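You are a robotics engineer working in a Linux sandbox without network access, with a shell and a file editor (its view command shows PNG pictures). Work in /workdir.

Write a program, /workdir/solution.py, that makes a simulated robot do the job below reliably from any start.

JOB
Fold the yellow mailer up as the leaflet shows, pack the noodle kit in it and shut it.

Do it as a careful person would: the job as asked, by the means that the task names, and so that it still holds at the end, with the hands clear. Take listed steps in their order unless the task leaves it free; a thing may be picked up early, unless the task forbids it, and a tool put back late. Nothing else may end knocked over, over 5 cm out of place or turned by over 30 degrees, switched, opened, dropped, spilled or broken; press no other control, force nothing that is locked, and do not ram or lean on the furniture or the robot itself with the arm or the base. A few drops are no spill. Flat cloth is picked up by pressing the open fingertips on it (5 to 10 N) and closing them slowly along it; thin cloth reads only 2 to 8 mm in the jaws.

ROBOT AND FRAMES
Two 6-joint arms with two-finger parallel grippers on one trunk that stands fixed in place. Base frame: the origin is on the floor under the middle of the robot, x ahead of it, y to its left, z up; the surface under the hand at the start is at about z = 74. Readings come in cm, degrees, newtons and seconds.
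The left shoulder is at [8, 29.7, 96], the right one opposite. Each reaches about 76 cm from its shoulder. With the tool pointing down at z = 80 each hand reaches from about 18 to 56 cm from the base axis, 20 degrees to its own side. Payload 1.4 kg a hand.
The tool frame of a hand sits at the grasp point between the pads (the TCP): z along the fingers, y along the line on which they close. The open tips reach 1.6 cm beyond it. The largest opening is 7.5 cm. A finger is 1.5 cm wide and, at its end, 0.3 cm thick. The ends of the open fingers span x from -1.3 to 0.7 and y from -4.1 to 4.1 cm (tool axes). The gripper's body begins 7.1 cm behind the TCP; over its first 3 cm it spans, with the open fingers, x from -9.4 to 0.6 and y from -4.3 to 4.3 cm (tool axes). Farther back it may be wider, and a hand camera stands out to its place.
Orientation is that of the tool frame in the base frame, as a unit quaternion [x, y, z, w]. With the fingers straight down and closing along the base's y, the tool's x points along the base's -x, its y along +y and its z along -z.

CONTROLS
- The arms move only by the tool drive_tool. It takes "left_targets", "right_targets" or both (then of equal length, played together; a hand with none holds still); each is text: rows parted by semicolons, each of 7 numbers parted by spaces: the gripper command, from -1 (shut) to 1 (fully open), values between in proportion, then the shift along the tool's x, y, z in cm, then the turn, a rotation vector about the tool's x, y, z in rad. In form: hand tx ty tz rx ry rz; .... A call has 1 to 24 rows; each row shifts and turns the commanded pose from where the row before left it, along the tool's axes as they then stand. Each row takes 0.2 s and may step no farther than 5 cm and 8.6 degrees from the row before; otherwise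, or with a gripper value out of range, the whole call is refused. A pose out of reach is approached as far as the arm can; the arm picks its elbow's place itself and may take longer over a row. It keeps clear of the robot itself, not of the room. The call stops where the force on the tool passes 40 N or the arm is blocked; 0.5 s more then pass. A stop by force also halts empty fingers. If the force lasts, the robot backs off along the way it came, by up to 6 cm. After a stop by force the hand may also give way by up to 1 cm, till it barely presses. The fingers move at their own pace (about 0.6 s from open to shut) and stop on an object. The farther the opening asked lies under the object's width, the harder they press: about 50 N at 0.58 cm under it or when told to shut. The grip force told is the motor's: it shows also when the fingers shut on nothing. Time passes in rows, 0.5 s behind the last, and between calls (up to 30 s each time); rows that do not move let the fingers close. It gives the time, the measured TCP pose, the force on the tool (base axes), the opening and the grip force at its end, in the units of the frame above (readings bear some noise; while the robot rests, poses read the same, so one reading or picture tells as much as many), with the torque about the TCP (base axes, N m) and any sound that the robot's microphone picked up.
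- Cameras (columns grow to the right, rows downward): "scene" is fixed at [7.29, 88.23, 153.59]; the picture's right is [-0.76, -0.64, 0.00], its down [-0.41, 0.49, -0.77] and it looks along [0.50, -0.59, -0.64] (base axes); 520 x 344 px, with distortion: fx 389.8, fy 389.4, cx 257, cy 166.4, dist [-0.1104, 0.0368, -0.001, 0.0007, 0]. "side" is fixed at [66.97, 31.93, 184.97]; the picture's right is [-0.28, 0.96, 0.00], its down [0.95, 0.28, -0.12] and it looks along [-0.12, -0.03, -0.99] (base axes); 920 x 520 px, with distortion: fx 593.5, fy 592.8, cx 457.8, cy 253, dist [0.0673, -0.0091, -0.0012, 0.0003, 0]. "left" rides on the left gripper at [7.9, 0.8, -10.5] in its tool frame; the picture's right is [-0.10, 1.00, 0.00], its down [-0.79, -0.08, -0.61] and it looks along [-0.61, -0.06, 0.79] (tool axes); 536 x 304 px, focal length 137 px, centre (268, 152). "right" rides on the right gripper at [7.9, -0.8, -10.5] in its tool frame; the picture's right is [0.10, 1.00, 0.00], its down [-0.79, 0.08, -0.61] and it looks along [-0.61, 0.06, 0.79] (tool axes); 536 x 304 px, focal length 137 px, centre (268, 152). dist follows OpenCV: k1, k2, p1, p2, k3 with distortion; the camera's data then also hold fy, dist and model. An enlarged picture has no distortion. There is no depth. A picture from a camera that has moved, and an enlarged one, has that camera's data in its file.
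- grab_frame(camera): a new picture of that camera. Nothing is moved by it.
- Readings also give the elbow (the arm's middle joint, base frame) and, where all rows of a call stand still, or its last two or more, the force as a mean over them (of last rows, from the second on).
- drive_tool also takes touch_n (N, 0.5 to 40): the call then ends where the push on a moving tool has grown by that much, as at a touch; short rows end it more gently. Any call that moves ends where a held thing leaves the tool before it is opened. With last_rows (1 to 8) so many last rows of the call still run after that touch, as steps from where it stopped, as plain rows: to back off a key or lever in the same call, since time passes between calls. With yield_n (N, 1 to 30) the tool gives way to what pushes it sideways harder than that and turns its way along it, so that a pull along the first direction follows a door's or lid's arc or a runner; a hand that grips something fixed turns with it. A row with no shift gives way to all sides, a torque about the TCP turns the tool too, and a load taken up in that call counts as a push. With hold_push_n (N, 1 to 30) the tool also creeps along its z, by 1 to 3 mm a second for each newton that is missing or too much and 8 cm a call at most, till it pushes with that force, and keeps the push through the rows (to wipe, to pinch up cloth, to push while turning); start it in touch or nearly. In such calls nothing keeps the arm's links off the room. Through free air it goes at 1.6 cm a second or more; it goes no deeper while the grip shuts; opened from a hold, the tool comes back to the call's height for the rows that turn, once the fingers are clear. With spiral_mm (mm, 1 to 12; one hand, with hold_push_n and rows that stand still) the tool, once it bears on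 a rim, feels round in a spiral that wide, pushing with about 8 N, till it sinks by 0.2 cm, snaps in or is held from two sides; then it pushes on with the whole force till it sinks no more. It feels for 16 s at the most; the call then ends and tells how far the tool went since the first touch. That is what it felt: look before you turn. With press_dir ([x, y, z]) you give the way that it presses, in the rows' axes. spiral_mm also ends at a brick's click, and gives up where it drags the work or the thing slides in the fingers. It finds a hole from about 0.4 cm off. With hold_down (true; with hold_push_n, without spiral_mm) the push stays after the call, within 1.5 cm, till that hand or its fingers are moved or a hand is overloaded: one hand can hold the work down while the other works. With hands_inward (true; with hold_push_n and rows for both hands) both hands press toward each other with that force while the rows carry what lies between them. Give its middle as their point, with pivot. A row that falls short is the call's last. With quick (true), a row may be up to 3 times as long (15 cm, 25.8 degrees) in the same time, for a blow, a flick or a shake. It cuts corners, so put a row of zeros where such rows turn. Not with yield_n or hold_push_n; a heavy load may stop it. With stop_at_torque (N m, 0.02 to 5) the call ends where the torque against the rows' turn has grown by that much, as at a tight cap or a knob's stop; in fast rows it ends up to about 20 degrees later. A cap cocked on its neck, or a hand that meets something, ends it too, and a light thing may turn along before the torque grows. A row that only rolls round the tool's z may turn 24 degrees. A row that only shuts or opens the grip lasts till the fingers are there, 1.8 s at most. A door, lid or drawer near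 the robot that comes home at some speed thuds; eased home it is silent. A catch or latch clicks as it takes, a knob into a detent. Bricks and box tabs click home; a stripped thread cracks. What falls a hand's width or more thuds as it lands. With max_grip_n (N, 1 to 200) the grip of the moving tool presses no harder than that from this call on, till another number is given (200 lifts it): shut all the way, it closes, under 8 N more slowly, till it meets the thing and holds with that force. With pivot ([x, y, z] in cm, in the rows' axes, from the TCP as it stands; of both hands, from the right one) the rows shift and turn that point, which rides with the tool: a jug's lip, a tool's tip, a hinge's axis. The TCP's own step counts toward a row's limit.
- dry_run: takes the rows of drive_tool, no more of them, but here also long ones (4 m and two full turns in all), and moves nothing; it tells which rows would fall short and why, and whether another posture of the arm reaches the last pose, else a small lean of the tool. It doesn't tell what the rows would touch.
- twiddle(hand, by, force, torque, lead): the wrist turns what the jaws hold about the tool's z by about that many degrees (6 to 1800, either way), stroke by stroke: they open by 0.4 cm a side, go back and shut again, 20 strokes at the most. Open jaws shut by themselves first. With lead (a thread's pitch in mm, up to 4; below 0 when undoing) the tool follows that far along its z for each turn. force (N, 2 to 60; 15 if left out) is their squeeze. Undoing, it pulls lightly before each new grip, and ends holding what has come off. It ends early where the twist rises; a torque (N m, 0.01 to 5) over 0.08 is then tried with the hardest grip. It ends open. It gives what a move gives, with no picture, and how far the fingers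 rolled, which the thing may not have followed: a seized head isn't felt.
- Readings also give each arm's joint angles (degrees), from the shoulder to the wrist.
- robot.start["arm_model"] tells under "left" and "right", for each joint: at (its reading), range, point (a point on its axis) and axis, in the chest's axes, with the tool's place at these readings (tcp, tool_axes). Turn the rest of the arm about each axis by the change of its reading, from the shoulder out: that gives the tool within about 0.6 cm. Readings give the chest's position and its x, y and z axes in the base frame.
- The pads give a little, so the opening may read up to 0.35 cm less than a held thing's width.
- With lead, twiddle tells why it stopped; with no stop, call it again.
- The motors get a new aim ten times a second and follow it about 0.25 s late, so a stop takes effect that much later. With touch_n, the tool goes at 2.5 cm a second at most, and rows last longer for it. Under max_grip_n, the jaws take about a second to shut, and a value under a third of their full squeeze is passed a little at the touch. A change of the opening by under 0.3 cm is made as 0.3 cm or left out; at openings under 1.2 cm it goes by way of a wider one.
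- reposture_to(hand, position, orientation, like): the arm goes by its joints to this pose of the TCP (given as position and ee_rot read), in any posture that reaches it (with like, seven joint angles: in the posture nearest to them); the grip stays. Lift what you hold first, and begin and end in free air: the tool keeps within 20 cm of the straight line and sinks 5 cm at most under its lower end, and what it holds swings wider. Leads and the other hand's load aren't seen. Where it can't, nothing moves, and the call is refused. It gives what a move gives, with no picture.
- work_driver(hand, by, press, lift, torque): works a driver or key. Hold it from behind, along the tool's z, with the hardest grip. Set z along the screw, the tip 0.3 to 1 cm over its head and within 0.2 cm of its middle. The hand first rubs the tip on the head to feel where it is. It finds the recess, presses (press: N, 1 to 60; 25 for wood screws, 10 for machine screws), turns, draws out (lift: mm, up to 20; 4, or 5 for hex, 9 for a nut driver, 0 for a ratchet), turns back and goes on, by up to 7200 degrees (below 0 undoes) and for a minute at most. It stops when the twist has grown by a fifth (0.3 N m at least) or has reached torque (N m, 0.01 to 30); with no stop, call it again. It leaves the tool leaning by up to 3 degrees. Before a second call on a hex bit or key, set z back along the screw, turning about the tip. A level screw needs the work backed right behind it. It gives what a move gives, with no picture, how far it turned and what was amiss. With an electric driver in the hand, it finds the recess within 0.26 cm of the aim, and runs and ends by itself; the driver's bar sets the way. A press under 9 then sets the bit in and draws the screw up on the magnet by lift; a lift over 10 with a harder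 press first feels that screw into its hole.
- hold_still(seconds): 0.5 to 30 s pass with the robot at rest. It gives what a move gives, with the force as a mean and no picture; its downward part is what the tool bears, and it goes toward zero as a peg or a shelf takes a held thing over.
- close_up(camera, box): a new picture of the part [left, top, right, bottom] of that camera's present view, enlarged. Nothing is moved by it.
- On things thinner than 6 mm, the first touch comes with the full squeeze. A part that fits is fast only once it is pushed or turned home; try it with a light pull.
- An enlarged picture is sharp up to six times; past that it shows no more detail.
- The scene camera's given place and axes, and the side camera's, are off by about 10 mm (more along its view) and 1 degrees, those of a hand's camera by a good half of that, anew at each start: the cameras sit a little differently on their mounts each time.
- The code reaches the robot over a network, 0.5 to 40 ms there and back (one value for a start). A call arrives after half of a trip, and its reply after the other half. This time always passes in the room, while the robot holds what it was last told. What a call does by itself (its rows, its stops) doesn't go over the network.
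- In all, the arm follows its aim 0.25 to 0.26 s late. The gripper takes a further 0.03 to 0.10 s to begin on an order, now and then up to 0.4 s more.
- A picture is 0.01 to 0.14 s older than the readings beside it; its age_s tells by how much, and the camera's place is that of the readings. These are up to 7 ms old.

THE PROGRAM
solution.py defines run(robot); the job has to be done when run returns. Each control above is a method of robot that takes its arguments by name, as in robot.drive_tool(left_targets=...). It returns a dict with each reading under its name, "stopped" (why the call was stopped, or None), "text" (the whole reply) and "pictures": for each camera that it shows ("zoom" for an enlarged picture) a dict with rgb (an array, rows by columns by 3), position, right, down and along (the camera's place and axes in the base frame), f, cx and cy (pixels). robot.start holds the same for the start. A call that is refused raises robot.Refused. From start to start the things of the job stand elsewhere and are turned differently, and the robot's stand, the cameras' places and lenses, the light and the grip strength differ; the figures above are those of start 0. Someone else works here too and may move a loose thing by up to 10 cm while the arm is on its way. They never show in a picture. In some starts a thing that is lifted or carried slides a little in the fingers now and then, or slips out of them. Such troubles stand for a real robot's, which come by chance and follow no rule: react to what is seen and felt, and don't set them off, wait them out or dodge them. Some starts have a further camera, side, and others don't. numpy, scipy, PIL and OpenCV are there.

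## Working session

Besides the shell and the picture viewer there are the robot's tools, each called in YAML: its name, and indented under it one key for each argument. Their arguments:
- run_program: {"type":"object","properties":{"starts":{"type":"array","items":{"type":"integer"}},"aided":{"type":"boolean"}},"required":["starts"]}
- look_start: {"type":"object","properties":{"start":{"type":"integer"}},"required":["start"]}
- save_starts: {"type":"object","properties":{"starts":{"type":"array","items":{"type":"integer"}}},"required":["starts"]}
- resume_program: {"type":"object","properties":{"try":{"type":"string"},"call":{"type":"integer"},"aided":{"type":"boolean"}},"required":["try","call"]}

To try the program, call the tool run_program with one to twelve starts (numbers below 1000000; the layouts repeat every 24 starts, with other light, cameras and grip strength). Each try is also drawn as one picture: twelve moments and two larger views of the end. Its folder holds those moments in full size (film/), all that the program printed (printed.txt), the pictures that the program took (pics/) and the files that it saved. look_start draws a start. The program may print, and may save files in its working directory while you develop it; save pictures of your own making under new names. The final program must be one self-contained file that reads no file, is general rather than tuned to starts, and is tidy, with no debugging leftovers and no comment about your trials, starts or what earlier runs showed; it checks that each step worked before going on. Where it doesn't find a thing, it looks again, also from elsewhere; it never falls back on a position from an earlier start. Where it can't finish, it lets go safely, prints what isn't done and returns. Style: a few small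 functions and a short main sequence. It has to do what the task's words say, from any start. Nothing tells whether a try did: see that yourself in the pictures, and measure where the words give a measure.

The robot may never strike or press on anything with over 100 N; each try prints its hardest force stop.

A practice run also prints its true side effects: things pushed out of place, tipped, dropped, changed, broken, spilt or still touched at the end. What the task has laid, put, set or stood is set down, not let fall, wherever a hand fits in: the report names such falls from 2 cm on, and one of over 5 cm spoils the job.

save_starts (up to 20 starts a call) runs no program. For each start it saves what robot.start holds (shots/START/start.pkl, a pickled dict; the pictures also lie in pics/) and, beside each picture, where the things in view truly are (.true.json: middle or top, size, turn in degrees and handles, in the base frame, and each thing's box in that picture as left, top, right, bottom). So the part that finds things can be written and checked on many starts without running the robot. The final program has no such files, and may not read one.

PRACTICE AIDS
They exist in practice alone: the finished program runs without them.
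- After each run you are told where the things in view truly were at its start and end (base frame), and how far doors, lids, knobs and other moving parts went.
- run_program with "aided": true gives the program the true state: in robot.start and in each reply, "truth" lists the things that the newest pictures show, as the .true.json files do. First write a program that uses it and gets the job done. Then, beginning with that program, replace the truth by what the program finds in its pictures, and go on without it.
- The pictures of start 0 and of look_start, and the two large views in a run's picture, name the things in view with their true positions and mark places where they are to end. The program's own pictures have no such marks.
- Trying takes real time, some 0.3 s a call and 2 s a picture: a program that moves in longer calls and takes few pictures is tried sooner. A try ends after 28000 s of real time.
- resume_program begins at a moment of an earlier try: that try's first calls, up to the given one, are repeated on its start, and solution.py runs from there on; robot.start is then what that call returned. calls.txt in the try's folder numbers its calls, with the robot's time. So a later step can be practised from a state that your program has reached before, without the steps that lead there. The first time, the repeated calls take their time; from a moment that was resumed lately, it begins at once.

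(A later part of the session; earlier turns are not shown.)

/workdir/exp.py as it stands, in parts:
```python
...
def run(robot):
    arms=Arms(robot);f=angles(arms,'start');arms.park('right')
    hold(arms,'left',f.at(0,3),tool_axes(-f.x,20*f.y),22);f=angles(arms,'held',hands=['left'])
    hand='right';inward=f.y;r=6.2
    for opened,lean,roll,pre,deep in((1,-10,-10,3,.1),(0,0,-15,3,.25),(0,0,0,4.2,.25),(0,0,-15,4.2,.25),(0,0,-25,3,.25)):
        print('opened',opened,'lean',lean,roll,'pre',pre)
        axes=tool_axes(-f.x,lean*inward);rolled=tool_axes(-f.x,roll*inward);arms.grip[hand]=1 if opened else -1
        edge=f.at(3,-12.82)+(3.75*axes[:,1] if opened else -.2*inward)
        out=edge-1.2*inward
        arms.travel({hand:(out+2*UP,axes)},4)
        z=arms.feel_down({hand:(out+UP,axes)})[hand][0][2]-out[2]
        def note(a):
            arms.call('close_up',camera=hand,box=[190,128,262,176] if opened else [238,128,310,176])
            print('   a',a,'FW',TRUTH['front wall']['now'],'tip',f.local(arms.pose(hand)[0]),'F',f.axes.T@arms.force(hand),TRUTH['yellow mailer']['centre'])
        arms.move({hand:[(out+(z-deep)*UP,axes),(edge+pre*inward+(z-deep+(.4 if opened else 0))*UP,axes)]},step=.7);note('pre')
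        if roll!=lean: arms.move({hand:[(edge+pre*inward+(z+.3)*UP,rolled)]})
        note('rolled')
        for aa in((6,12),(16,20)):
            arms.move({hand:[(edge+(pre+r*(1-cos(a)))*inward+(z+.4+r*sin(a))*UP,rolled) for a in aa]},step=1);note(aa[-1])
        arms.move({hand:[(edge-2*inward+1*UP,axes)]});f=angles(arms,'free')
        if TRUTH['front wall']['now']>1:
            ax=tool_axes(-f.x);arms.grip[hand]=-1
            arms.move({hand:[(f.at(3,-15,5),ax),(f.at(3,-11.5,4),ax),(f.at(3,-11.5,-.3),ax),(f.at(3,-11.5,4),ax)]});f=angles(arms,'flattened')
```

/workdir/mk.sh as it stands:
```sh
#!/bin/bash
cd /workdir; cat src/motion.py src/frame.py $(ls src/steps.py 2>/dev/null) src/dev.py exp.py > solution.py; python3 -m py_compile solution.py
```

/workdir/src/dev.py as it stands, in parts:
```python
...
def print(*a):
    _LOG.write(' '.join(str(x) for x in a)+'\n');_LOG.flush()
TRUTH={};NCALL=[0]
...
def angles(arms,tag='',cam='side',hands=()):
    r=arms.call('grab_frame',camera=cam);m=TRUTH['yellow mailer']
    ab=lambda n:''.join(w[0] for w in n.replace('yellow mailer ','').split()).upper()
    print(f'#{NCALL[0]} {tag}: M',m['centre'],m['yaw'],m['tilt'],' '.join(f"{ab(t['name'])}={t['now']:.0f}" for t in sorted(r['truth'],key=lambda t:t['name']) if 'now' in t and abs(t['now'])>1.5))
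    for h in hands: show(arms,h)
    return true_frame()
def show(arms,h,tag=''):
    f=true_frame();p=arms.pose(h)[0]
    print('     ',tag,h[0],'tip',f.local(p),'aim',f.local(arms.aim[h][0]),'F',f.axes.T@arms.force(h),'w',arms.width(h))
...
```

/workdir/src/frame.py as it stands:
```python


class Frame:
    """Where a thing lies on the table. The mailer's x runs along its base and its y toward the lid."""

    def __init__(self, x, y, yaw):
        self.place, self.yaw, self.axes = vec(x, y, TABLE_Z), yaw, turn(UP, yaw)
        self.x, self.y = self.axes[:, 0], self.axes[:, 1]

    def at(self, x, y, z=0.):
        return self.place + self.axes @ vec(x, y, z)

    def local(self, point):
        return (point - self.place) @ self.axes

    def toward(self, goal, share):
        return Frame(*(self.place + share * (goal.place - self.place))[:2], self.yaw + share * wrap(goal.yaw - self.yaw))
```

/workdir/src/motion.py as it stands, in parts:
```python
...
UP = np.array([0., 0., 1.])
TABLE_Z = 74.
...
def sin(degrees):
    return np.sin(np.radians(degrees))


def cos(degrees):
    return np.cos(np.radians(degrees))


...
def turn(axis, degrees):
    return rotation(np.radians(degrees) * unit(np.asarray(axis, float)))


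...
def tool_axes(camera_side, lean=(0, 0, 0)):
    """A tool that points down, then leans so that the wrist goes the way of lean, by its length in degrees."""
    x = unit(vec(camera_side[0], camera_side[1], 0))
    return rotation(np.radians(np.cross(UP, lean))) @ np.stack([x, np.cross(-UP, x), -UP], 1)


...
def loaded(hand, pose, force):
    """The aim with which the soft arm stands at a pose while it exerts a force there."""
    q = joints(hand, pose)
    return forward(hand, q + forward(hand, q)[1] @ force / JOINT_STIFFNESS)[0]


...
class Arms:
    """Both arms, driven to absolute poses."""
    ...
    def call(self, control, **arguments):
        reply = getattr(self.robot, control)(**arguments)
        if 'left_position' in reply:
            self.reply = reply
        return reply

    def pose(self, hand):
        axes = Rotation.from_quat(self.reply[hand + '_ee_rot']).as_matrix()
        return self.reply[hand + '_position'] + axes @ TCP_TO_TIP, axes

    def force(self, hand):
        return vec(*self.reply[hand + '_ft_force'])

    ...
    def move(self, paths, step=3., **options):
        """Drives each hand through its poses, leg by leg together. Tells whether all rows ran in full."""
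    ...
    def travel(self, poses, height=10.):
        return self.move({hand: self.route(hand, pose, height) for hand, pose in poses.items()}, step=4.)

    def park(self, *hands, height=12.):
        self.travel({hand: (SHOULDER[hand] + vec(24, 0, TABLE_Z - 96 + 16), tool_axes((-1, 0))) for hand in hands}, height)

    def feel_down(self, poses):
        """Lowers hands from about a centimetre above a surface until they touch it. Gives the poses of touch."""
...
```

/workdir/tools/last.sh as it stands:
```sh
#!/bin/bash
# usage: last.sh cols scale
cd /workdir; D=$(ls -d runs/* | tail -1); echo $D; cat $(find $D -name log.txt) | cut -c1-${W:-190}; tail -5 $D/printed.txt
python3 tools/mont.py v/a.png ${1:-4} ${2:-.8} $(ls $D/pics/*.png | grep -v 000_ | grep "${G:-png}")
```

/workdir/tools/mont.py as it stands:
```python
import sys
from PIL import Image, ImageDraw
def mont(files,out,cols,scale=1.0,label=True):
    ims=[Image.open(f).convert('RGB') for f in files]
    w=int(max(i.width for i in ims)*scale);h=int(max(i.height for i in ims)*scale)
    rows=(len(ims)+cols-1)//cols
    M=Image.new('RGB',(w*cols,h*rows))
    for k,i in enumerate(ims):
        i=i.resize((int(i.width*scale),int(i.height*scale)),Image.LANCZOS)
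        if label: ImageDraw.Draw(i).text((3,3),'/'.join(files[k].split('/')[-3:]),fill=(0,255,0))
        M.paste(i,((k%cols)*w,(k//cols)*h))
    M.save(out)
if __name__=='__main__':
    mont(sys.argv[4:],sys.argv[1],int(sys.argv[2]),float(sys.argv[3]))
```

View /workdir/v/a.png

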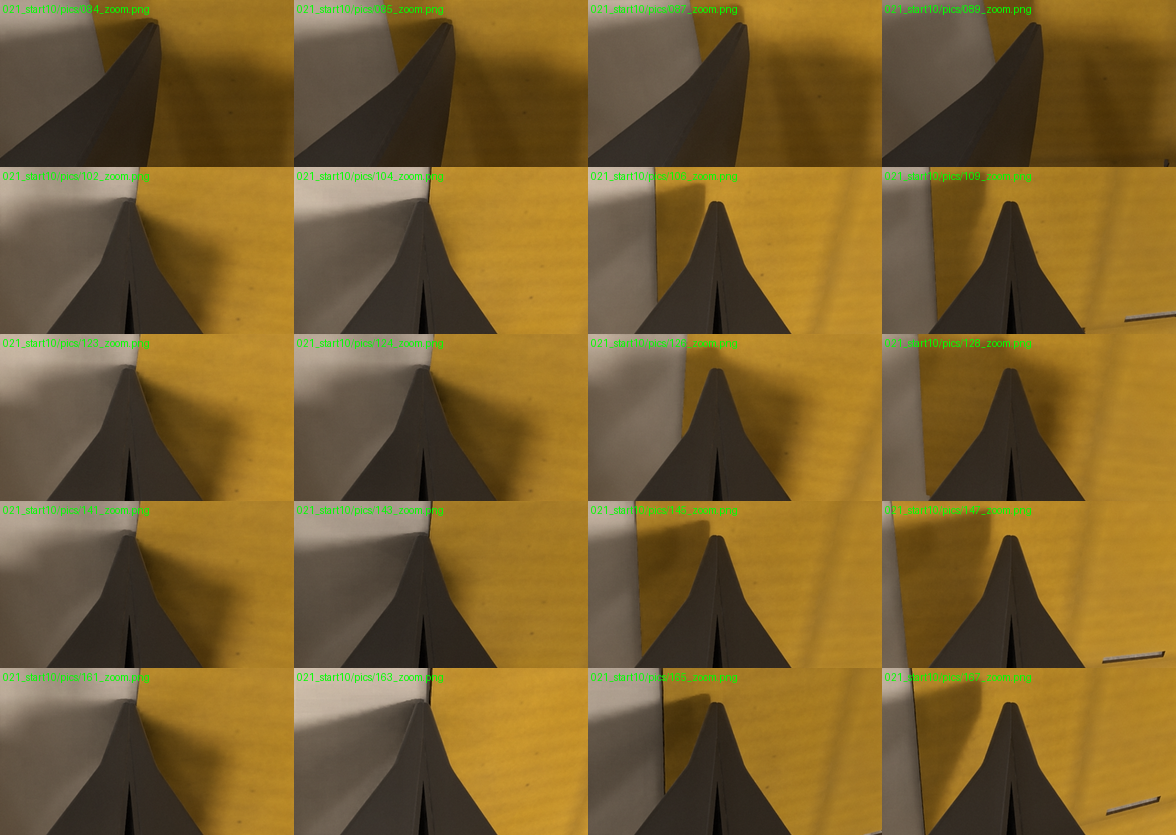

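```bash
cd /workdir && python3 - <<'E'
s=open('/workdir/exp.py').read()
i=s.index('    for opened,lean')
s=s[:i].replace("f.at(0,3),tool_axes(-f.x,20*f.y),22","f.at(2,5),tool_axes(-f.x,25*f.y),20")+'''    X,Y=f.x,f.y
    for name,opened,axes in(('straight8',0,tool_axes(turn(UP,10)@Y,8*Y)),('straight0',0,tool_axes(turn(UP,10)@Y)),('straight16',0,tool_axes(turn(UP,10)@Y,16*Y)),
        ('camcorner',0,tool_axes(turn(UP,-15)@-X,-10*X)),('slantcorner',0,tool_axes(turn(UP,15)@-X,10*X)),
        ('open cam',1,tool_axes(turn(UP,-15)@-X,-10*X-12*Y))):
      for pre in(2.8,):
        print(name,'pre',pre)
        arms.grip[hand]=1 if opened else -1
        edge=f.at(3,-12.82)+(3.75*axes[:,1] if opened else 0)-(.6 if 'stra' in name else .3)*inward
        out=edge-1.2*inward
        arms.travel({hand:(out+2*UP,axes)},4)
        z=arms.feel_down({hand:(out+UP,axes)})[hand][0][2]-out[2]
        def note(a):
            arms.call('close_up',camera=hand,box=[190,128,262,176] if opened else [238,128,310,176])
            print('   a',a,'FW',TRUTH['front wall']['now'],'tip',f.local(arms.pose(hand)[0]),'F',f.axes.T@arms.force(hand),TRUTH['yellow mailer']['centre'])
        arms.move({hand:[(out+(z-.05)*UP,axes),(edge+pre*inward+(z-.1)*UP,axes)]},step=.7);note('pre')
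        for aa in((2,4,6,8,10,12),(14,16,18,20,22,24)):
            arms.move({hand:[(edge+(pre+r*(1-cos(a)))*inward+(z+r*sin(a))*UP,axes) for a in aa]},step=1);note(aa[-1])
        arms.move({hand:[(edge-2*inward+1*UP,axes)]});f=angles(arms,'free')
        if TRUTH['front wall']['now']>1:
            ax=tool_axes(-f.x);arms.grip[hand]=-1
            arms.move({hand:[(f.at(3,-15,5),ax),(f.at(3,-11.5,4),ax),(f.at(3,-11.5,-.3),ax),(f.at(3,-11.5,4),ax)]});f=angles(arms,'flattened')
'''
open('/workdir/exp.py','w').write(s)
E
./mk.sh
```

```text
(no output)
```

resume_program:
  try: "runs/016_start10"
  call: 52
  aided: true

```text
start 10: the program ran to its end; ended at 138 s after 99 calls; force stops 0; side effects: kit is still touched; picture: runs/022_start10/film.png
truly, at the start (base frame, cm): yellow mailer middle [37.1, 2.7, 74.1], turned -106.0 degrees; noodle kit middle [67.0, -23.2, 75.9], turned 130.0 degrees; yellow mailer inside top [37.5, 2.6, 74.2], turned -106.0 degrees; yellow mailer right inner wall middle [31.6, -16.9, 74.1], turned to 0.0 degrees (shut 90.0, open 0.0); yellow mailer right wall top middle [32.5, -13.7, 74.1], turned to 0.0 degrees (shut 90.0, open 0.0); yellow mailer right back ear middle [42.7, -12.7, 74.1], turned to 0.0 degrees (shut 90.0, open 0.0); yellow mailer right outer wall middle [33.4, -10.5, 74.1], turned to 0.0 degrees (shut 90.0, open 0.0); yellow mailer left front ear middle [31.5, 18.1, 74.1], turned to -0.0 degrees (shut 90.0, open 0.0); yellow mailer front wall middle [27.8, 5.3, 74.1], turned to 0.0 degrees (shut 90.0, open 0.0); yellow mailer left outer wall middle [40.8, 15.9, 74.1], turned to 0.0 degrees (shut 90.0, open 0.0); yellow mailer left wall top middle [41.7, 19.1, 74.1], turned to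 0.0 degrees (shut 90.0, open 0.0); yellow mailer right lid wing middle [52.6, -14.3, 74.1], turned to 0.0 degrees (shut 90.0, open 0.0); yellow mailer left inner wall middle [42.6, 22.3, 74.1], turned to 0.0 degrees (shut 90.0, open 0.0); yellow mailer right front ear middle [24.3, -7.5, 74.1], turned to -0.0 degrees (shut 90.0, open 0.0); yellow mailer left back ear middle [49.9, 12.9, 74.1], turned to 0.0 degrees (shut 90.0, open 0.0); yellow mailer back wall middle [46.4, 0.1, 74.1], turned to -0.0 degrees (shut 90.0, open 0.0)
truly, at the end (base frame, cm): yellow mailer middle [39.7, 0.1, 74.1], turned -10.0 degrees; noodle kit middle [67.0, -23.2, 75.9], turned 130.0 degrees; yellow mailer inside top [39.8, 0.5, 74.2], turned -10.0 degrees; yellow mailer back wall middle [41.5, 9.7, 74.1], turned to 0.1 degrees (shut 90.0, open 0.0); yellow mailer front wall middle [38.0, -9.4, 74.1], turned to 0.1 degrees (shut 90.0, open 0.0); yellow mailer right front ear middle [51.1, -11.7, 74.1], turned to -0.0 degrees (shut 90.0, open 0.0); yellow mailer right back ear middle [54.6, 7.1, 74.1], turned to 0.3 degrees (shut 90.0, open 0.0); yellow mailer lid middle [43.2, 19.1, 74.1], turned to -0.0 degrees (shut 90.0, open 0.0); yellow mailer right outer wall middle [53.2, -2.3, 74.1], turned to 0.0 degrees (shut 90.0, open 0.0); yellow mailer left back ear middle [28.4, 11.9, 74.1], turned to 0.3 degrees (shut 90.0, open 0.0); yellow mailer right lid wing middle [55.2, 17.2, 74.1], turned to 0.4 degrees (shut 90.0, open 0.0); yellow mailer right wall top middle [56.5, -2.9, 74.1], turned to -0.0 degrees (shut 90.0, open 0.0); yellow mailer left outer wall middle [26.3, 2.6, 74.1], turned to 0.0 degrees (shut 90.0, open 0.0); yellow mailer left front ear middle [24.9, -6.8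, 74.1], turned to -0.1 degrees (shut 90.0, open 0.0); yellow mailer left lid wing middle [31.4, 21.5, 74.1], turned to 0.4 degrees (shut 90.0, open 0.0); yellow mailer right inner wall middle [59.7, -3.5, 74.1], turned to 0.0 degrees (shut 90.0, open 0.0)
truly, parts that move: yellow mailer right inner wall turns from 90 (shut) to 0 (open) degrees: 0 at the start, 0 to 0 on the way, 0 at the end; yellow mailer right wall top turns from 90 (shut) to 0 (open) degrees: 0 at the start, 0 to 0 on the way, -0 at the end; yellow mailer right back ear turns from 90 (shut) to 0 (open) degrees: 0 at the start, 0 to 0.3 on the way, 0.3 at the end; yellow mailer right outer wall turns from 90 (shut) to 0 (open) degrees: 0 at the start, 0 to 0.1 on the way, 0 at the end; yellow mailer left front ear turns from 90 (shut) to 0 (open) degrees: -0 at the start, -0.1 to 0.1 on the way, -0.1 at the end; yellow mailer front wall turns from 90 (shut) to 0 (open) degrees: 0 at the start, -0.1 to 7.5 on the way, 0.1 at the end; yellow mailer left outer wall turns from 90 (shut) to 0 (open) degrees: 0 at the start, 0 to 0.2 on the way, 0 at the end; yellow mailer left wall top turns from 90 (shut) to 0 (open) degrees: 0 at the start, 0 to 0.4 on the way, 0.4 at the end
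```

```bash
cd /workdir && G=zoom tools/last.sh 6 .5
```

```text
runs/022_start10
#1 start: M [39.8, 0.1, 74.1] -10.0 0 
#9 held: M [39.8, 0.1, 74.1] -10.0 0 
       l tip [1.87 5.26 0.12] aim [ 1.49  7.39 -2.35] F [ 1.52 -0.54 22.9 ] w 0.0
straight8 pre 2.8
  !slack right 1 2 [ 26.  43.  98.  44.   6. 116.]
   a pre FW -0.1 tip [  3.13 -12.16   0.19] F [-0.59 -5.89  4.1 ] [39.8, 0.1, 74.1]
  !slack right 5 2 [ 26.  41.  98.  46.   6. 116.]
   a 12 FW 5.1 tip [  3.17 -12.07   1.25] F [ 0.68 -3.84 -1.1 ] [39.8, 0.1, 74.2]
  !slack right 5 1 [ 27.  40.  96.  49.   6. 117.]
   a 24 FW 7.5 tip [  3.11 -11.91   2.47] F [ 0.99 -5.61 -1.8 ] [39.8, 0.1, 74.5]
#24 free: M [39.8, 0.1, 74.1] -10.0 0 
straight0 pre 2.8
   a pre FW -0.1 tip [  2.91 -12.2    0.24] F [-1.23 -7.43  7.  ] [39.8, 0.1, 74.1]
   a 12 FW 4.7 tip [  2.96 -12.13   1.19] F [ 1.69 -4.98 -2.1 ] [39.8, 0.1, 74.2]
   a 24 FW 7.0 tip [  2.94 -12.     2.3 ] F [ 1.32 -5.76 -1.6 ] [39.8, 0.1, 74.5]
#38 free: M [39.8, 0.1, 74.1] -10.0 0 
straight16 pre 2.8
  !slack right 4 3 [ 24.  37.  97.  55.  13. 115.]
  !slack right 0 3 [ 24.  41.  99.  49.  13. 115.]
  !slack right 0 3 [ 24.  41.  99.  49.  13. 115.]
  !slack right 0 3 [ 24.  42.  99.  48.  13. 115.]
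  !slack right 0 3 [ 24.  42.  99.  48.  13. 115.]
  !slack right 0 3 [ 24.  43.  99.  47.  13. 115.]
  !slack right 0 3 [ 24.  43.  99.  47.  13. 115.]
  !slack right 1 -2 [ 29.  47.  91.  53.  12. 120.]
  !#46  right hand out of reach, approached as far as the arm can: row 6 (row 6: joint 6 at its end (1 is at the shoulder); short by 0.8 cm and 1.0 degrees)
   a pre FW -0.1 tip [  3.25 -12.42   0.35] F [0.36 0.27 0.  ] [39.8, 0.1, 74.1]
  !slack right 5 -2 [ 29.  45.  90.  55.  12. 120.]
  !#49  right hand out of reach, approached as far as the arm can: row 2 (row 2: joint 6 at its end (1 is at the shoulder); short by 1.1 cm and 1.0 degrees)
   a 12 FW -0.1 tip [  3.2  -12.07   0.43] F [-1.01 -1.19  0.7 ] [39.8, 0.1, 74.1]
  !slack right 5 -3 [ 30.  45.  88.  58.  12. 121.]
  !#52  right hand out of reach, approached as far as the arm can: row 1 (row 1: joint 6 at its end (1 is at the shoulder); short by 0.6 cm and 1.0 degrees)
   a 24 FW -0.1 tip [  3.36 -11.79   0.69] F [-0.38  0.44  0.2 ] [39.8, 0.1, 74.1]
  !slack right 0 4 [ 23.  40. 100.  48.  13. 114.]
#56 free: M [39.8, 0.1, 74.1] -10.0 0 
camcorner pre 2.8
  !slack right 0 4 [ 23.  37.  99.  54.  13. 114.]
   a pre FW -0.1 tip [  2.75 -13.17   0.11] F [ 0.53 -7.62  7.9 ] [39.8, 0.1, 74.1]
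   a 12 FW 4.5 tip [  2.68 -11.84   0.99] F [ 1.15 -4.77 -1.3 ] [39.8, 0.1, 74.2]
   a 24 FW 6.5 tip [  2.67 -11.7    2.32] F [ 1.34 -5.86 -1.9 ] [39.8, 0.2, 74.5]
#70 free: M [39.8, 0.1, 74.1] -10.0 0 
slantcorner pre 2.8
   a pre FW -0.1 tip [  2.82 -12.05  -0.22] F [-2.67 -6.16  1.  ] [39.8, 0.1, 74.1]
   a 12 FW 5.0 tip [  2.82 -11.97   0.75] F [ 1.57 -6.02 -0.6 ] [39.8, 0.1, 74.2]
   a 24 FW 7.5 tip [  2.84 -11.8    2.08] F [ 0.14 -5.97 -1.2 ] [39.8, 0.2, 74.6]
#86 free: M [39.8, 0.1, 74.1] -10.0 0 
open cam pre 2.8
   a pre FW -0.0 tip [ 3.52 -8.83  0.72] F [-1.16 -6.09  4.9 ] [39.7, 0.1, 74.1]
   a 12 FW 3.5 tip [ 3.58 -8.15  1.59] F [ 0.01 -2.94 -1.5 ] [39.7, 0.1, 74.2]
   a 24 FW 6.0 tip [ 3.53 -8.02  2.96] F [ 1.59 -4.39 -2.3 ] [39.7, 0.2, 74.5]
#99 free: M [39.7, 0.1, 74.1] -10.0 0 
```

```bash
cd /workdir && cat > src/steps.py <<'E'


def hold(arms, hand, tip, axes, force=18.):
    """Presses the shut fingertips down on a place. Gives the pose of touch."""
    arms.grip[hand] = -1
    arms.travel({hand: (tip + 2 * UP, axes)})
    touch = arms.feel_down({hand: (tip + UP, axes)})[hand]
    arms.move({hand: [loaded(hand, touch, -force * UP)]}, step=1)
    return touch


def pry(arms, hand, edge, inward, radius, angle, push):
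    """Raises a flat panel by pushing one corner of the fingertips against its edge and carrying it round."""
    along = np.cross(UP, inward)
    along *= -np.sign(along[0])
    axes = tool_axes(along * cos(15) + inward * sin(15), 10 * along + 5 * inward)
    outside = edge - 1.6 * inward
    arms.grip[hand] = -1
    arms.travel({hand: (outside + 2 * UP, axes)}, 6)
    table = arms.feel_down({hand: (outside + UP, axes)})[hand][0][2] - TABLE_Z
    start = edge + push * inward + table * UP
    arms.move({hand: [(outside + (table - .05) * UP, axes), (start - .1 * UP, axes)]}, step=.7)
    show(arms,hand,'pre')
    heights = np.r_[np.arange(.2, 1.1, .2), np.arange(1.5, radius * sin(angle), .5)]
    arc = [(start + h * UP + (radius - np.sqrt(radius ** 2 - h ** 2)) * inward, axes) for h in heights]
    arms.move({hand: arc})
    angles(arms,'pried',hands=[hand])
    arms.move({hand: [arc[len(arc) // 2], (edge - 2.5 * inward + heights[-1] / 2 * UP, axes)]})
    return table
E
cat > exp.py <<'E'
def run(robot):
    arms=Arms(robot);f=angles(arms,'start');arms.park('left')
    ax=lambda lean:tool_axes(-f.x,lean*f.y)
    lx=lambda lean:turn(UP,lean*.25)@ax(lean)
    t=hold(arms,'right',f.at(0,-3),ax(-42));f=angles(arms,'held',hands=['right'])
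    for k in range(3):
        z=pry(arms,'left',f.at(0,31.5),-f.y,20,29,1.8);f=angles(arms,'free')
        if TRUTH['tuck flap']['now']>3: break
    else: return
    def chain(s,b,l): return f.at(0,6.6+min(s,6.2)*cos(b)+max(0,s-6.2)*cos(b+l),z+min(s,6.2)*sin(b)+max(0,s-6.2)*sin(b+l))
    arms.move({'left':[(f.at(0,33,2),lx(50)),(f.at(0,33,z+.6),lx(50)),(f.at(0,29.5,z+.6),lx(50))]});angles(arms,'under',hands=['left'])
    for s,b,l,lean in((22,10,7,60),(18,22,15,68),(12,35,15,70),(6,50,0,70),(4.5,70,0,70),(4.5,90,0,65),(4.5,105,0,50),(4.5,120,0,35),(4.5,135,0,20)):
        arms.move({'left':[(chain(s,b,l),lx(lean))]},step=1.5);angles(arms,'s%s b%s'%(s,b),hands=['left'])
        if b in(22,50,90,135): arms.call('grab_frame',camera='scene')
    arms.move({'right':[(t[0]+.5*UP,t[1]),(t[0]-12*t[1][:,2]-6*f.y,t[1]),(f.at(0,-30,16),ax(-20))]});angles(arms,'holder away',hands=['left'])
    for b,lean in((150,10),(165,0),(175,0),(182,0)):
        arms.move({'left':[(chain(4.5,b,0),lx(lean))]},step=1.5);angles(arms,'b%s'%b,hands=['left'])
    arms.call('grab_frame',camera='scene')
    arms.move({'left':[(chain(4.5,b,0),lx(min(65,155-b))) for b in range(155,60,-15)]+[(f.at(0,20,8),lx(60))]},step=1.5);angles(arms,'free',hands=['left'])
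    arms.call('grab_frame',camera='scene')
E
./mk.sh
```

```text
(no output)
```

resume_program:
  try: "runs/016_start10"
  call: 52
  aided: true

```text
start 10: the program ran to its end; ended at 101 s after 43 calls; force stops 0; side effects: kit is still touched; picture: runs/023_start10/film.png
truly, at the start (base frame, cm): yellow mailer middle [37.1, 2.7, 74.1], turned -106.0 degrees; noodle kit middle [67.0, -23.2, 75.9], turned 130.0 degrees; yellow mailer inside top [37.5, 2.6, 74.2], turned -106.0 degrees; yellow mailer right inner wall middle [31.6, -16.9, 74.1], turned to 0.0 degrees (shut 90.0, open 0.0); yellow mailer right wall top middle [32.5, -13.7, 74.1], turned to 0.0 degrees (shut 90.0, open 0.0); yellow mailer right back ear middle [42.7, -12.7, 74.1], turned to 0.0 degrees (shut 90.0, open 0.0); yellow mailer right outer wall middle [33.4, -10.5, 74.1], turned to 0.0 degrees (shut 90.0, open 0.0); yellow mailer left front ear middle [31.5, 18.1, 74.1], turned to -0.0 degrees (shut 90.0, open 0.0); yellow mailer front wall middle [27.8, 5.3, 74.1], turned to 0.0 degrees (shut 90.0, open 0.0); yellow mailer left outer wall middle [40.8, 15.9, 74.1], turned to 0.0 degrees (shut 90.0, open 0.0); yellow mailer left wall top middle [41.7, 19.1, 74.1], turned to 0.0 degrees (shut 90.0, open 0.0); yellow mailer right lid wing middle [52.6, -14.3, 74.1], turned to 0.0 degrees (shut 90.0, open 0.0); yellow mailer left inner wall middle [42.6, 22.3, 74.1], turned to 0.0 degrees (shut 90.0, open 0.0); yellow mailer right front ear middle [24.3, -7.5, 74.1], turned to -0.0 degrees (shut 90.0, open 0.0); yellow mailer left back ear middle [49.9, 12.9, 74.1], turned to 0.0 degrees (shut 90.0, open 0.0); yellow mailer back wall middle [46.4, 0.1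, 74.1], turned to -0.0 degrees (shut 90.0, open 0.0)
truly, at the end (base frame, cm): yellow mailer middle [39.9, 0.3, 74.1], turned -10.0 degrees; noodle kit middle [67.0, -23.2, 75.9], turned 130.0 degrees; yellow mailer inside top [40.0, 0.7, 74.2], turned -10.0 degrees; yellow mailer front wall middle [38.2, -9.2, 74.1], turned to 0.0 degrees (shut 90.0, open 0.0); yellow mailer tuck flap middle [44.9, 28.4, 75.1], turned to 1.0 degrees (shut 90.0, open 0.0); yellow mailer right front ear middle [51.3, -11.4, 74.1], turned to 0.2 degrees (shut 90.0, open 0.0); yellow mailer right outer wall middle [53.4, -2.1, 74.1], turned to 0.0 degrees (shut 90.0, open 0.0); yellow mailer left front ear middle [25.1, -6.8, 74.1], turned to 0.1 degrees (shut 90.0, open 0.0); yellow mailer back wall middle [41.6, 9.9, 74.1], turned to -0.0 degrees (shut 90.0, open 0.0); yellow mailer left outer wall middle [26.4, 2.7, 74.1], turned to 0.0 degrees (shut 90.0, open 0.0); yellow mailer lid middle [43.3, 19.3, 74.5], turned to 3.6 degrees (shut 90.0, open 0.0); yellow mailer right wall top middle [56.7, -2.6, 74.1], turned to -0.0 degrees (shut 90.0, open 0.0); yellow mailer left wall top middle [23.1, 3.3, 74.1], turned to 0.4 degrees (shut 90.0, open 0.0); yellow mailer left lid wing middle [31.4, 21.7, 74.5], turned to 0.4 degrees (shut 90.0, open 0.0); yellow mailer right back ear middle [54.7, 7.4, 74.1], turned to 0.3 degrees (shut 90.0, open 0.0); yellow mailer left back ear middle [28.5, 12.1, 74.1], turned to 0.3 degrees (shut 90.0, open 0.0)
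truly, parts that move: yellow mailer right inner wall turns from 90 (shut) to 0 (open) degrees: 0 at the start, 0 to 0 on the way, 0 at the end; yellow mailer right wall top turns from 90 (shut) to 0 (open) degrees: 0 at the start, 0 to 0 on the way, -0 at the end; yellow mailer right back ear turns from 90 (shut) to 0 (open) degrees: 0 at the start, 0 to 0.3 on the way, 0.3 at the end; yellow mailer right outer wall turns from 90 (shut) to 0 (open) degrees: 0 at the start, 0 to 0 on the way, 0 at the end; yellow mailer left front ear turns from 90 (shut) to 0 (open) degrees: -0 at the start, -0 to 0.1 on the way, 0.1 at the end; yellow mailer front wall turns from 90 (shut) to 0 (open) degrees: 0 at the start, 0 to 0.1 on the way, 0 at the end; yellow mailer left outer wall turns from 90 (shut) to 0 (open) degrees: 0 at the start, 0 to 0 on the way, 0 at the end; yellow mailer left wall top turns from 90 (shut) to 0 (open) degrees: 0 at the start, 0 to 0.4 on the way, 0.4 at the end
```

```bash
cd /workdir && G=scene tools/last.sh 3 1
```

```text
runs/023_start10
#1 start: M [39.8, 0.1, 74.1] -10.0 0 
#9 held: M [39.9, 0.4, 74.1] -10.0 0 
       r tip [-0.32 -3.46  0.44] aim [-0.72 -6.46 -2.82] F [ 1.97  2.07 16.  ] w 0.0
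      pre l tip [ 0.17 31.35  0.25] aim [ 0.   29.7   0.06] F [2.16 6.17 0.  ] w 0.0
#18 pried: M [39.9, 0.4, 74.1] -10.0 0 BW=8 L=17 TF=7
       l tip [ 0.14 28.98  9.8 ] aim [-0.   27.3   9.66] F [0.48 4.76 0.4 ] w 0.0
#20 free: M [39.9, 0.4, 74.1] -10.0 0 
      pre l tip [ 0.04 31.36  0.3 ] aim [ 0.   29.7   0.06] F [ 1.21  5.8  -0.8 ] w 0.0
#29 pried: M [39.9, 0.4, 74.1] -10.0 0 BW=7 L=20 TF=6
       l tip [ 0.04 28.85  9.85] aim [-0.   27.3   9.66] F [0.41 5.76 0.9 ] w 0.0
#31 free: M [39.9, 0.4, 74.1] -10.0 0 L=2
      pre l tip [ 0.2  31.52  0.32] aim [ 0.  29.7  0. ] F [ 1.3   7.03 -0.3 ] w 0.0
#41 pried: M [39.9, 0.3, 74.1] -10.0 0 BW=6 L=23 TF=6
       l tip [ 0.15 28.78  9.88] aim [-0.02 27.4   9.6 ] F [-0.79  3.92  0.5 ] w 0.0
#43 free: M [39.9, 0.3, 74.1] -10.0 0 L=4
Traceback (most recent call last):
  File "/workdir/tools/mont.py", line 14, in <module>
    mont(sys.argv[4:],sys.argv[1],int(sys.argv[2]),float(sys.argv[3]))
    ~~~~^^^^^^^^^^^^^^^^^^^^^^^^^^^^^^^^^^^^^^^^^^^^^^^^^^^^^^^^^^^^^^
  File "/workdir/tools/mont.py", line 5, in mont
    w=int(max(i.width for i in ims)*scale);h=int(max(i.height for i in ims)*scale)
          ~~~^^^^^^^^^^^^^^^^^^^^^^
ValueError: max() iterable argument is empty
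```

View /workdir/v/a.png

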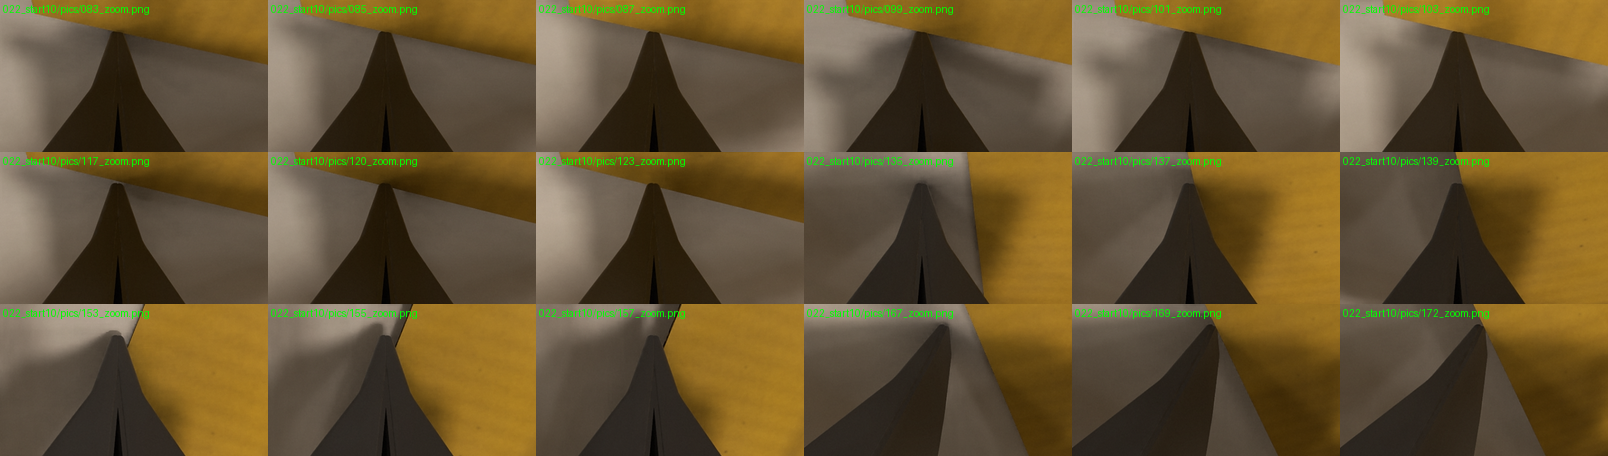

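```bash
cd /workdir && sed -i "s/-f.y,20,29,1.8/-f.y,21,42,1.6/; s/if TRUTH\['tuck flap'\]\['now'\]>3/if TRUTH['tuck flap']['centre'][2]>75.4/" exp.py && ./mk.sh && sed -i 's#^python3 tools/mont.py#rm -f v/a.png; python3 tools/mont.py 2>/dev/null#' tools/last.sh
```

```text
(no output)
```

resume_program:
  try: "runs/016_start10"
  call: 52
  aided: true

```text
start 10: the program ran to its end; ended at 105 s after 61 calls; force stops 0; side effects: none; picture: runs/024_start10/film.png
truly, at the start (base frame, cm): yellow mailer middle [37.1, 2.7, 74.1], turned -106.0 degrees; noodle kit middle [67.0, -23.2, 75.9], turned 130.0 degrees; yellow mailer inside top [37.5, 2.6, 74.2], turned -106.0 degrees; yellow mailer right inner wall middle [31.6, -16.9, 74.1], turned to 0.0 degrees (shut 90.0, open 0.0); yellow mailer right wall top middle [32.5, -13.7, 74.1], turned to 0.0 degrees (shut 90.0, open 0.0); yellow mailer right back ear middle [42.7, -12.7, 74.1], turned to 0.0 degrees (shut 90.0, open 0.0); yellow mailer right outer wall middle [33.4, -10.5, 74.1], turned to 0.0 degrees (shut 90.0, open 0.0); yellow mailer left front ear middle [31.5, 18.1, 74.1], turned to -0.0 degrees (shut 90.0, open 0.0); yellow mailer front wall middle [27.8, 5.3, 74.1], turned to 0.0 degrees (shut 90.0, open 0.0); yellow mailer left outer wall middle [40.8, 15.9, 74.1], turned to 0.0 degrees (shut 90.0, open 0.0); yellow mailer left wall top middle [41.7, 19.1, 74.1], turned to 0.0 degrees (shut 90.0, open 0.0); yellow mailer right lid wing middle [52.6, -14.3, 74.1], turned to 0.0 degrees (shut 90.0, open 0.0); yellow mailer left inner wall middle [42.6, 22.3, 74.1], turned to 0.0 degrees (shut 90.0, open 0.0); yellow mailer right front ear middle [24.3, -7.5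, 74.1], turned to -0.0 degrees (shut 90.0, open 0.0); yellow mailer left back ear middle [49.9, 12.9, 74.1], turned to 0.0 degrees (shut 90.0, open 0.0); yellow mailer back wall middle [46.4, 0.1, 74.1], turned to -0.0 degrees (shut 90.0, open 0.0)
truly, at the end (base frame, cm): yellow mailer middle [31.3, -14.2, 74.1], turned -35.0 degrees; noodle kit middle [67.0, -23.2, 75.9], turned 130.0 degrees; yellow mailer inside top [31.5, -13.8, 74.2], turned -35.0 degrees; yellow mailer right front ear middle [36.9, -29.6, 74.1], turned to 0.2 degrees (shut 90.0, open 0.0); yellow mailer right outer wall middle [42.6, -21.9, 74.1], turned to 0.0 degrees (shut 90.0, open 0.0); yellow mailer front wall middle [25.8, -22.1, 74.1], turned to 0.1 degrees (shut 90.0, open 0.0); yellow mailer right wall top middle [45.3, -23.8, 74.1], turned to -0.0 degrees (shut 90.0, open 0.0); yellow mailer right inner wall middle [48.0, -25.7, 74.1], turned to 0.0 degrees (shut 90.0, open 0.0); yellow mailer left lid wing middle [29.0, 3.8, 84.9], turned to 0.4 degrees (shut 90.0, open 0.0); yellow mailer tuck flap middle [41.1, 0.1, 93.1], turned to 0.1 degrees (shut 90.0, open 0.0); yellow mailer lid middle [38.9, -3.2, 84.7], turned to 15.2 degrees (shut 90.0, open 0.0); yellow mailer right back ear middle [47.1, -14.7, 76.4], turned to 0.2 degrees (shut 90.0, open 0.0); yellow mailer right lid wing middle [48.9, -10.0, 84.9], turned to 0.4 degrees (shut 90.0, open 0.0); yellow mailer back wall middle [36.2, -7.1, 76.5], turned to 49.8 degrees (shut 90.0, open 0.0); yellow mailer left back ear middle [25.2, 0.4, 76.4], turned to 0.3 degrees (shut 90.0, open 0.0); yellow mailer left front ear middle [14.9, -14.5, 74.1], turned to 0.1 degrees (shut 90.0, open 0.0)
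truly, parts that move: yellow mailer right inner wall turns from 90 (shut) to 0 (open) degrees: 0 at the start, 0 to 0 on the way, 0 at the end; yellow mailer right wall top turns from 90 (shut) to 0 (open) degrees: 0 at the start, 0 to 0 on the way, -0 at the end; yellow mailer right back ear turns from 90 (shut) to 0 (open) degrees: 0 at the start, 0 to 0.3 on the way, 0.2 at the end; yellow mailer right outer wall turns from 90 (shut) to 0 (open) degrees: 0 at the start, 0 to 0 on the way, 0 at the end; yellow mailer left front ear turns from 90 (shut) to 0 (open) degrees: -0 at the start, -0 to 0.1 on the way, 0.1 at the end; yellow mailer front wall turns from 90 (shut) to 0 (open) degrees: 0 at the start, 0 to 0.1 on the way, 0.1 at the end; yellow mailer left outer wall turns from 90 (shut) to 0 (open) degrees: 0 at the start, 0 to 0 on the way, 0 at the end; yellow mailer left wall top turns from 90 (shut) to 0 (open) degrees: 0 at the start, 0 to 0.4 on the way, 0.4 at the end
```

```bash
cd /workdir && G=scene tools/last.sh 3 1
```

```text
runs/024_start10
#1 start: M [39.8, 0.1, 74.1] -10.0 0 
#9 held: M [39.9, 0.4, 74.1] -10.0 0 
       r tip [-0.33 -3.49  0.44] aim [-0.72 -6.46 -2.79] F [-0.14  2.51 15.3 ] w 0.0
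      pre l tip [ 0.21 31.36  0.2 ] aim [-0.   29.9  -0.01] F [1.77 4.37 3.3 ] w 0.0
#20 pried: M [39.9, 0.3, 74.1] -10.0 0 BW=7 L=35 TF=6
       l tip [ 0.13 25.76 14.19] aim [-0.02 24.65 14.09] F [0.91 2.9  1.7 ] w 0.0
#22 free: M [39.9, 0.3, 74.1] -10.0 0 L=10
#24 under: M [39.9, 0.3, 74.1] -10.0 0 L=12
       l tip [ 0.2  29.35  0.64] aim [-0.   29.5   0.69] F [ 0.97  1.39 -1.1 ] w 0.0
#26 s22 b10: M [39.9, 0.3, 74.1] -10.0 0 BW=5 L=20
       l tip [ 0.04 27.92  5.63] aim [-0.   27.82  5.79] F [ 0.82  0.55 -1.  ] w 0.0
#28 s18 b22: M [39.9, 0.3, 74.1] -10.0 0 BW=12 L=30
       l tip [ 0.04 22.09  9.35] aim [ 0.   21.77  9.51] F [ 1.71  1.22 -2.1 ] w 0.0
#31 s12 b35: M [39.9, 0.3, 74.1] -10.0 0 BW=22 L=36
       l tip [ 0.16 15.69  7.7 ] aim [ 0.   15.41  8.09] F [ 0.24  2.68 -0.8 ] w 0.0
#33 s6 b50: M [39.9, 0.3, 74.1] -10.0 0 BW=46 L=14
       l tip [ 0.11 11.02  5.07] aim [ 0.   10.46  4.69] F [-0.96  6.02  6.  ] w 0.0
#36 s4.5 b70: M [39.9, 0.3, 74.1] -10.0 0 BW=61 L=14
       l tip [0.18 8.6  4.28] aim [-0.    8.14  4.32] F [-0.01  2.33  0.7 ] w 0.0
#38 s4.5 b90: M [39.9, 0.3, 74.1] -10.0 0 BW=80 L=14
       l tip [0.22 7.18 4.29] aim [-0.    6.6   4.59] F [-0.62  2.94  0.4 ] w 0.0
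#41 s4.5 b105: M [39.9, 0.3, 74.1] -10.0 0 BW=96 L=14
       l tip [0.22 5.95 4.17] aim [-0.    5.44  4.44] F [-0.36  3.19 -1.8 ] w 0.0
#43 s4.5 b120: M [39.9, 0.3, 74.1] -10.0 0 BW=109 L=14
       l tip [0.15 4.82 3.9 ] aim [-0.    4.35  3.99] F [-2.32  2.23  2.  ] w 0.0
#45 s4.5 b135: M [39.9, 0.3, 74.1] -10.0 0 BW=120 L=14
       l tip [0.19 3.94 3.43] aim [-0.    3.42  3.27] F [-0.78  2.71  1.5 ] w 0.0
#48 holder away: M [37.7, -6.8, 74.1] -17.0 0 BW=61 L=15
       l tip [-0.32 11.16  3.49] aim [-0.39 10.83  3.27] F [-0.76  1.13  0.1 ] w 0.0
#50 b150: M [36.5, -9.1, 74.1] -22.0 0 BW=62 L=16
       l tip [-0.88 12.69  2.67] aim [-0.93 12.63  2.34] F [-2.06  0.03  0.5 ] w 0.0
#52 b165: M [33.2, -12.3, 74.1] -33.0 0 BW=56 L=16
       l tip [-2.03 16.22  1.51] aim [-2.12 16.29  1.26] F [-2.38  0.36  0.4 ] w 0.0
#54 b175: M [32.2, -13.3, 74.1] -34.0 0 BW=52 L=16
       l tip [-2.05 17.55  0.8 ] aim [-2.08 17.51  0.48] F [-0.14  0.03  0.8 ] w 0.0
#56 b182: M [31.4, -14.1, 74.1] -35.0 0 BW=50 L=16
       l tip [-2.15 18.59  0.27] aim [-2.19 18.58 -0.07] F [-0.72  1.2   1.  ] w 0.0
#60 free: M [31.3, -14.2, 74.1] -35.0 0 BW=50 L=15
       l tip [-9.52 34.94  8.25] aim [-9.72 34.94  8.  ] F [ 0.46 -0.66 -0.2 ] w 0.0
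```

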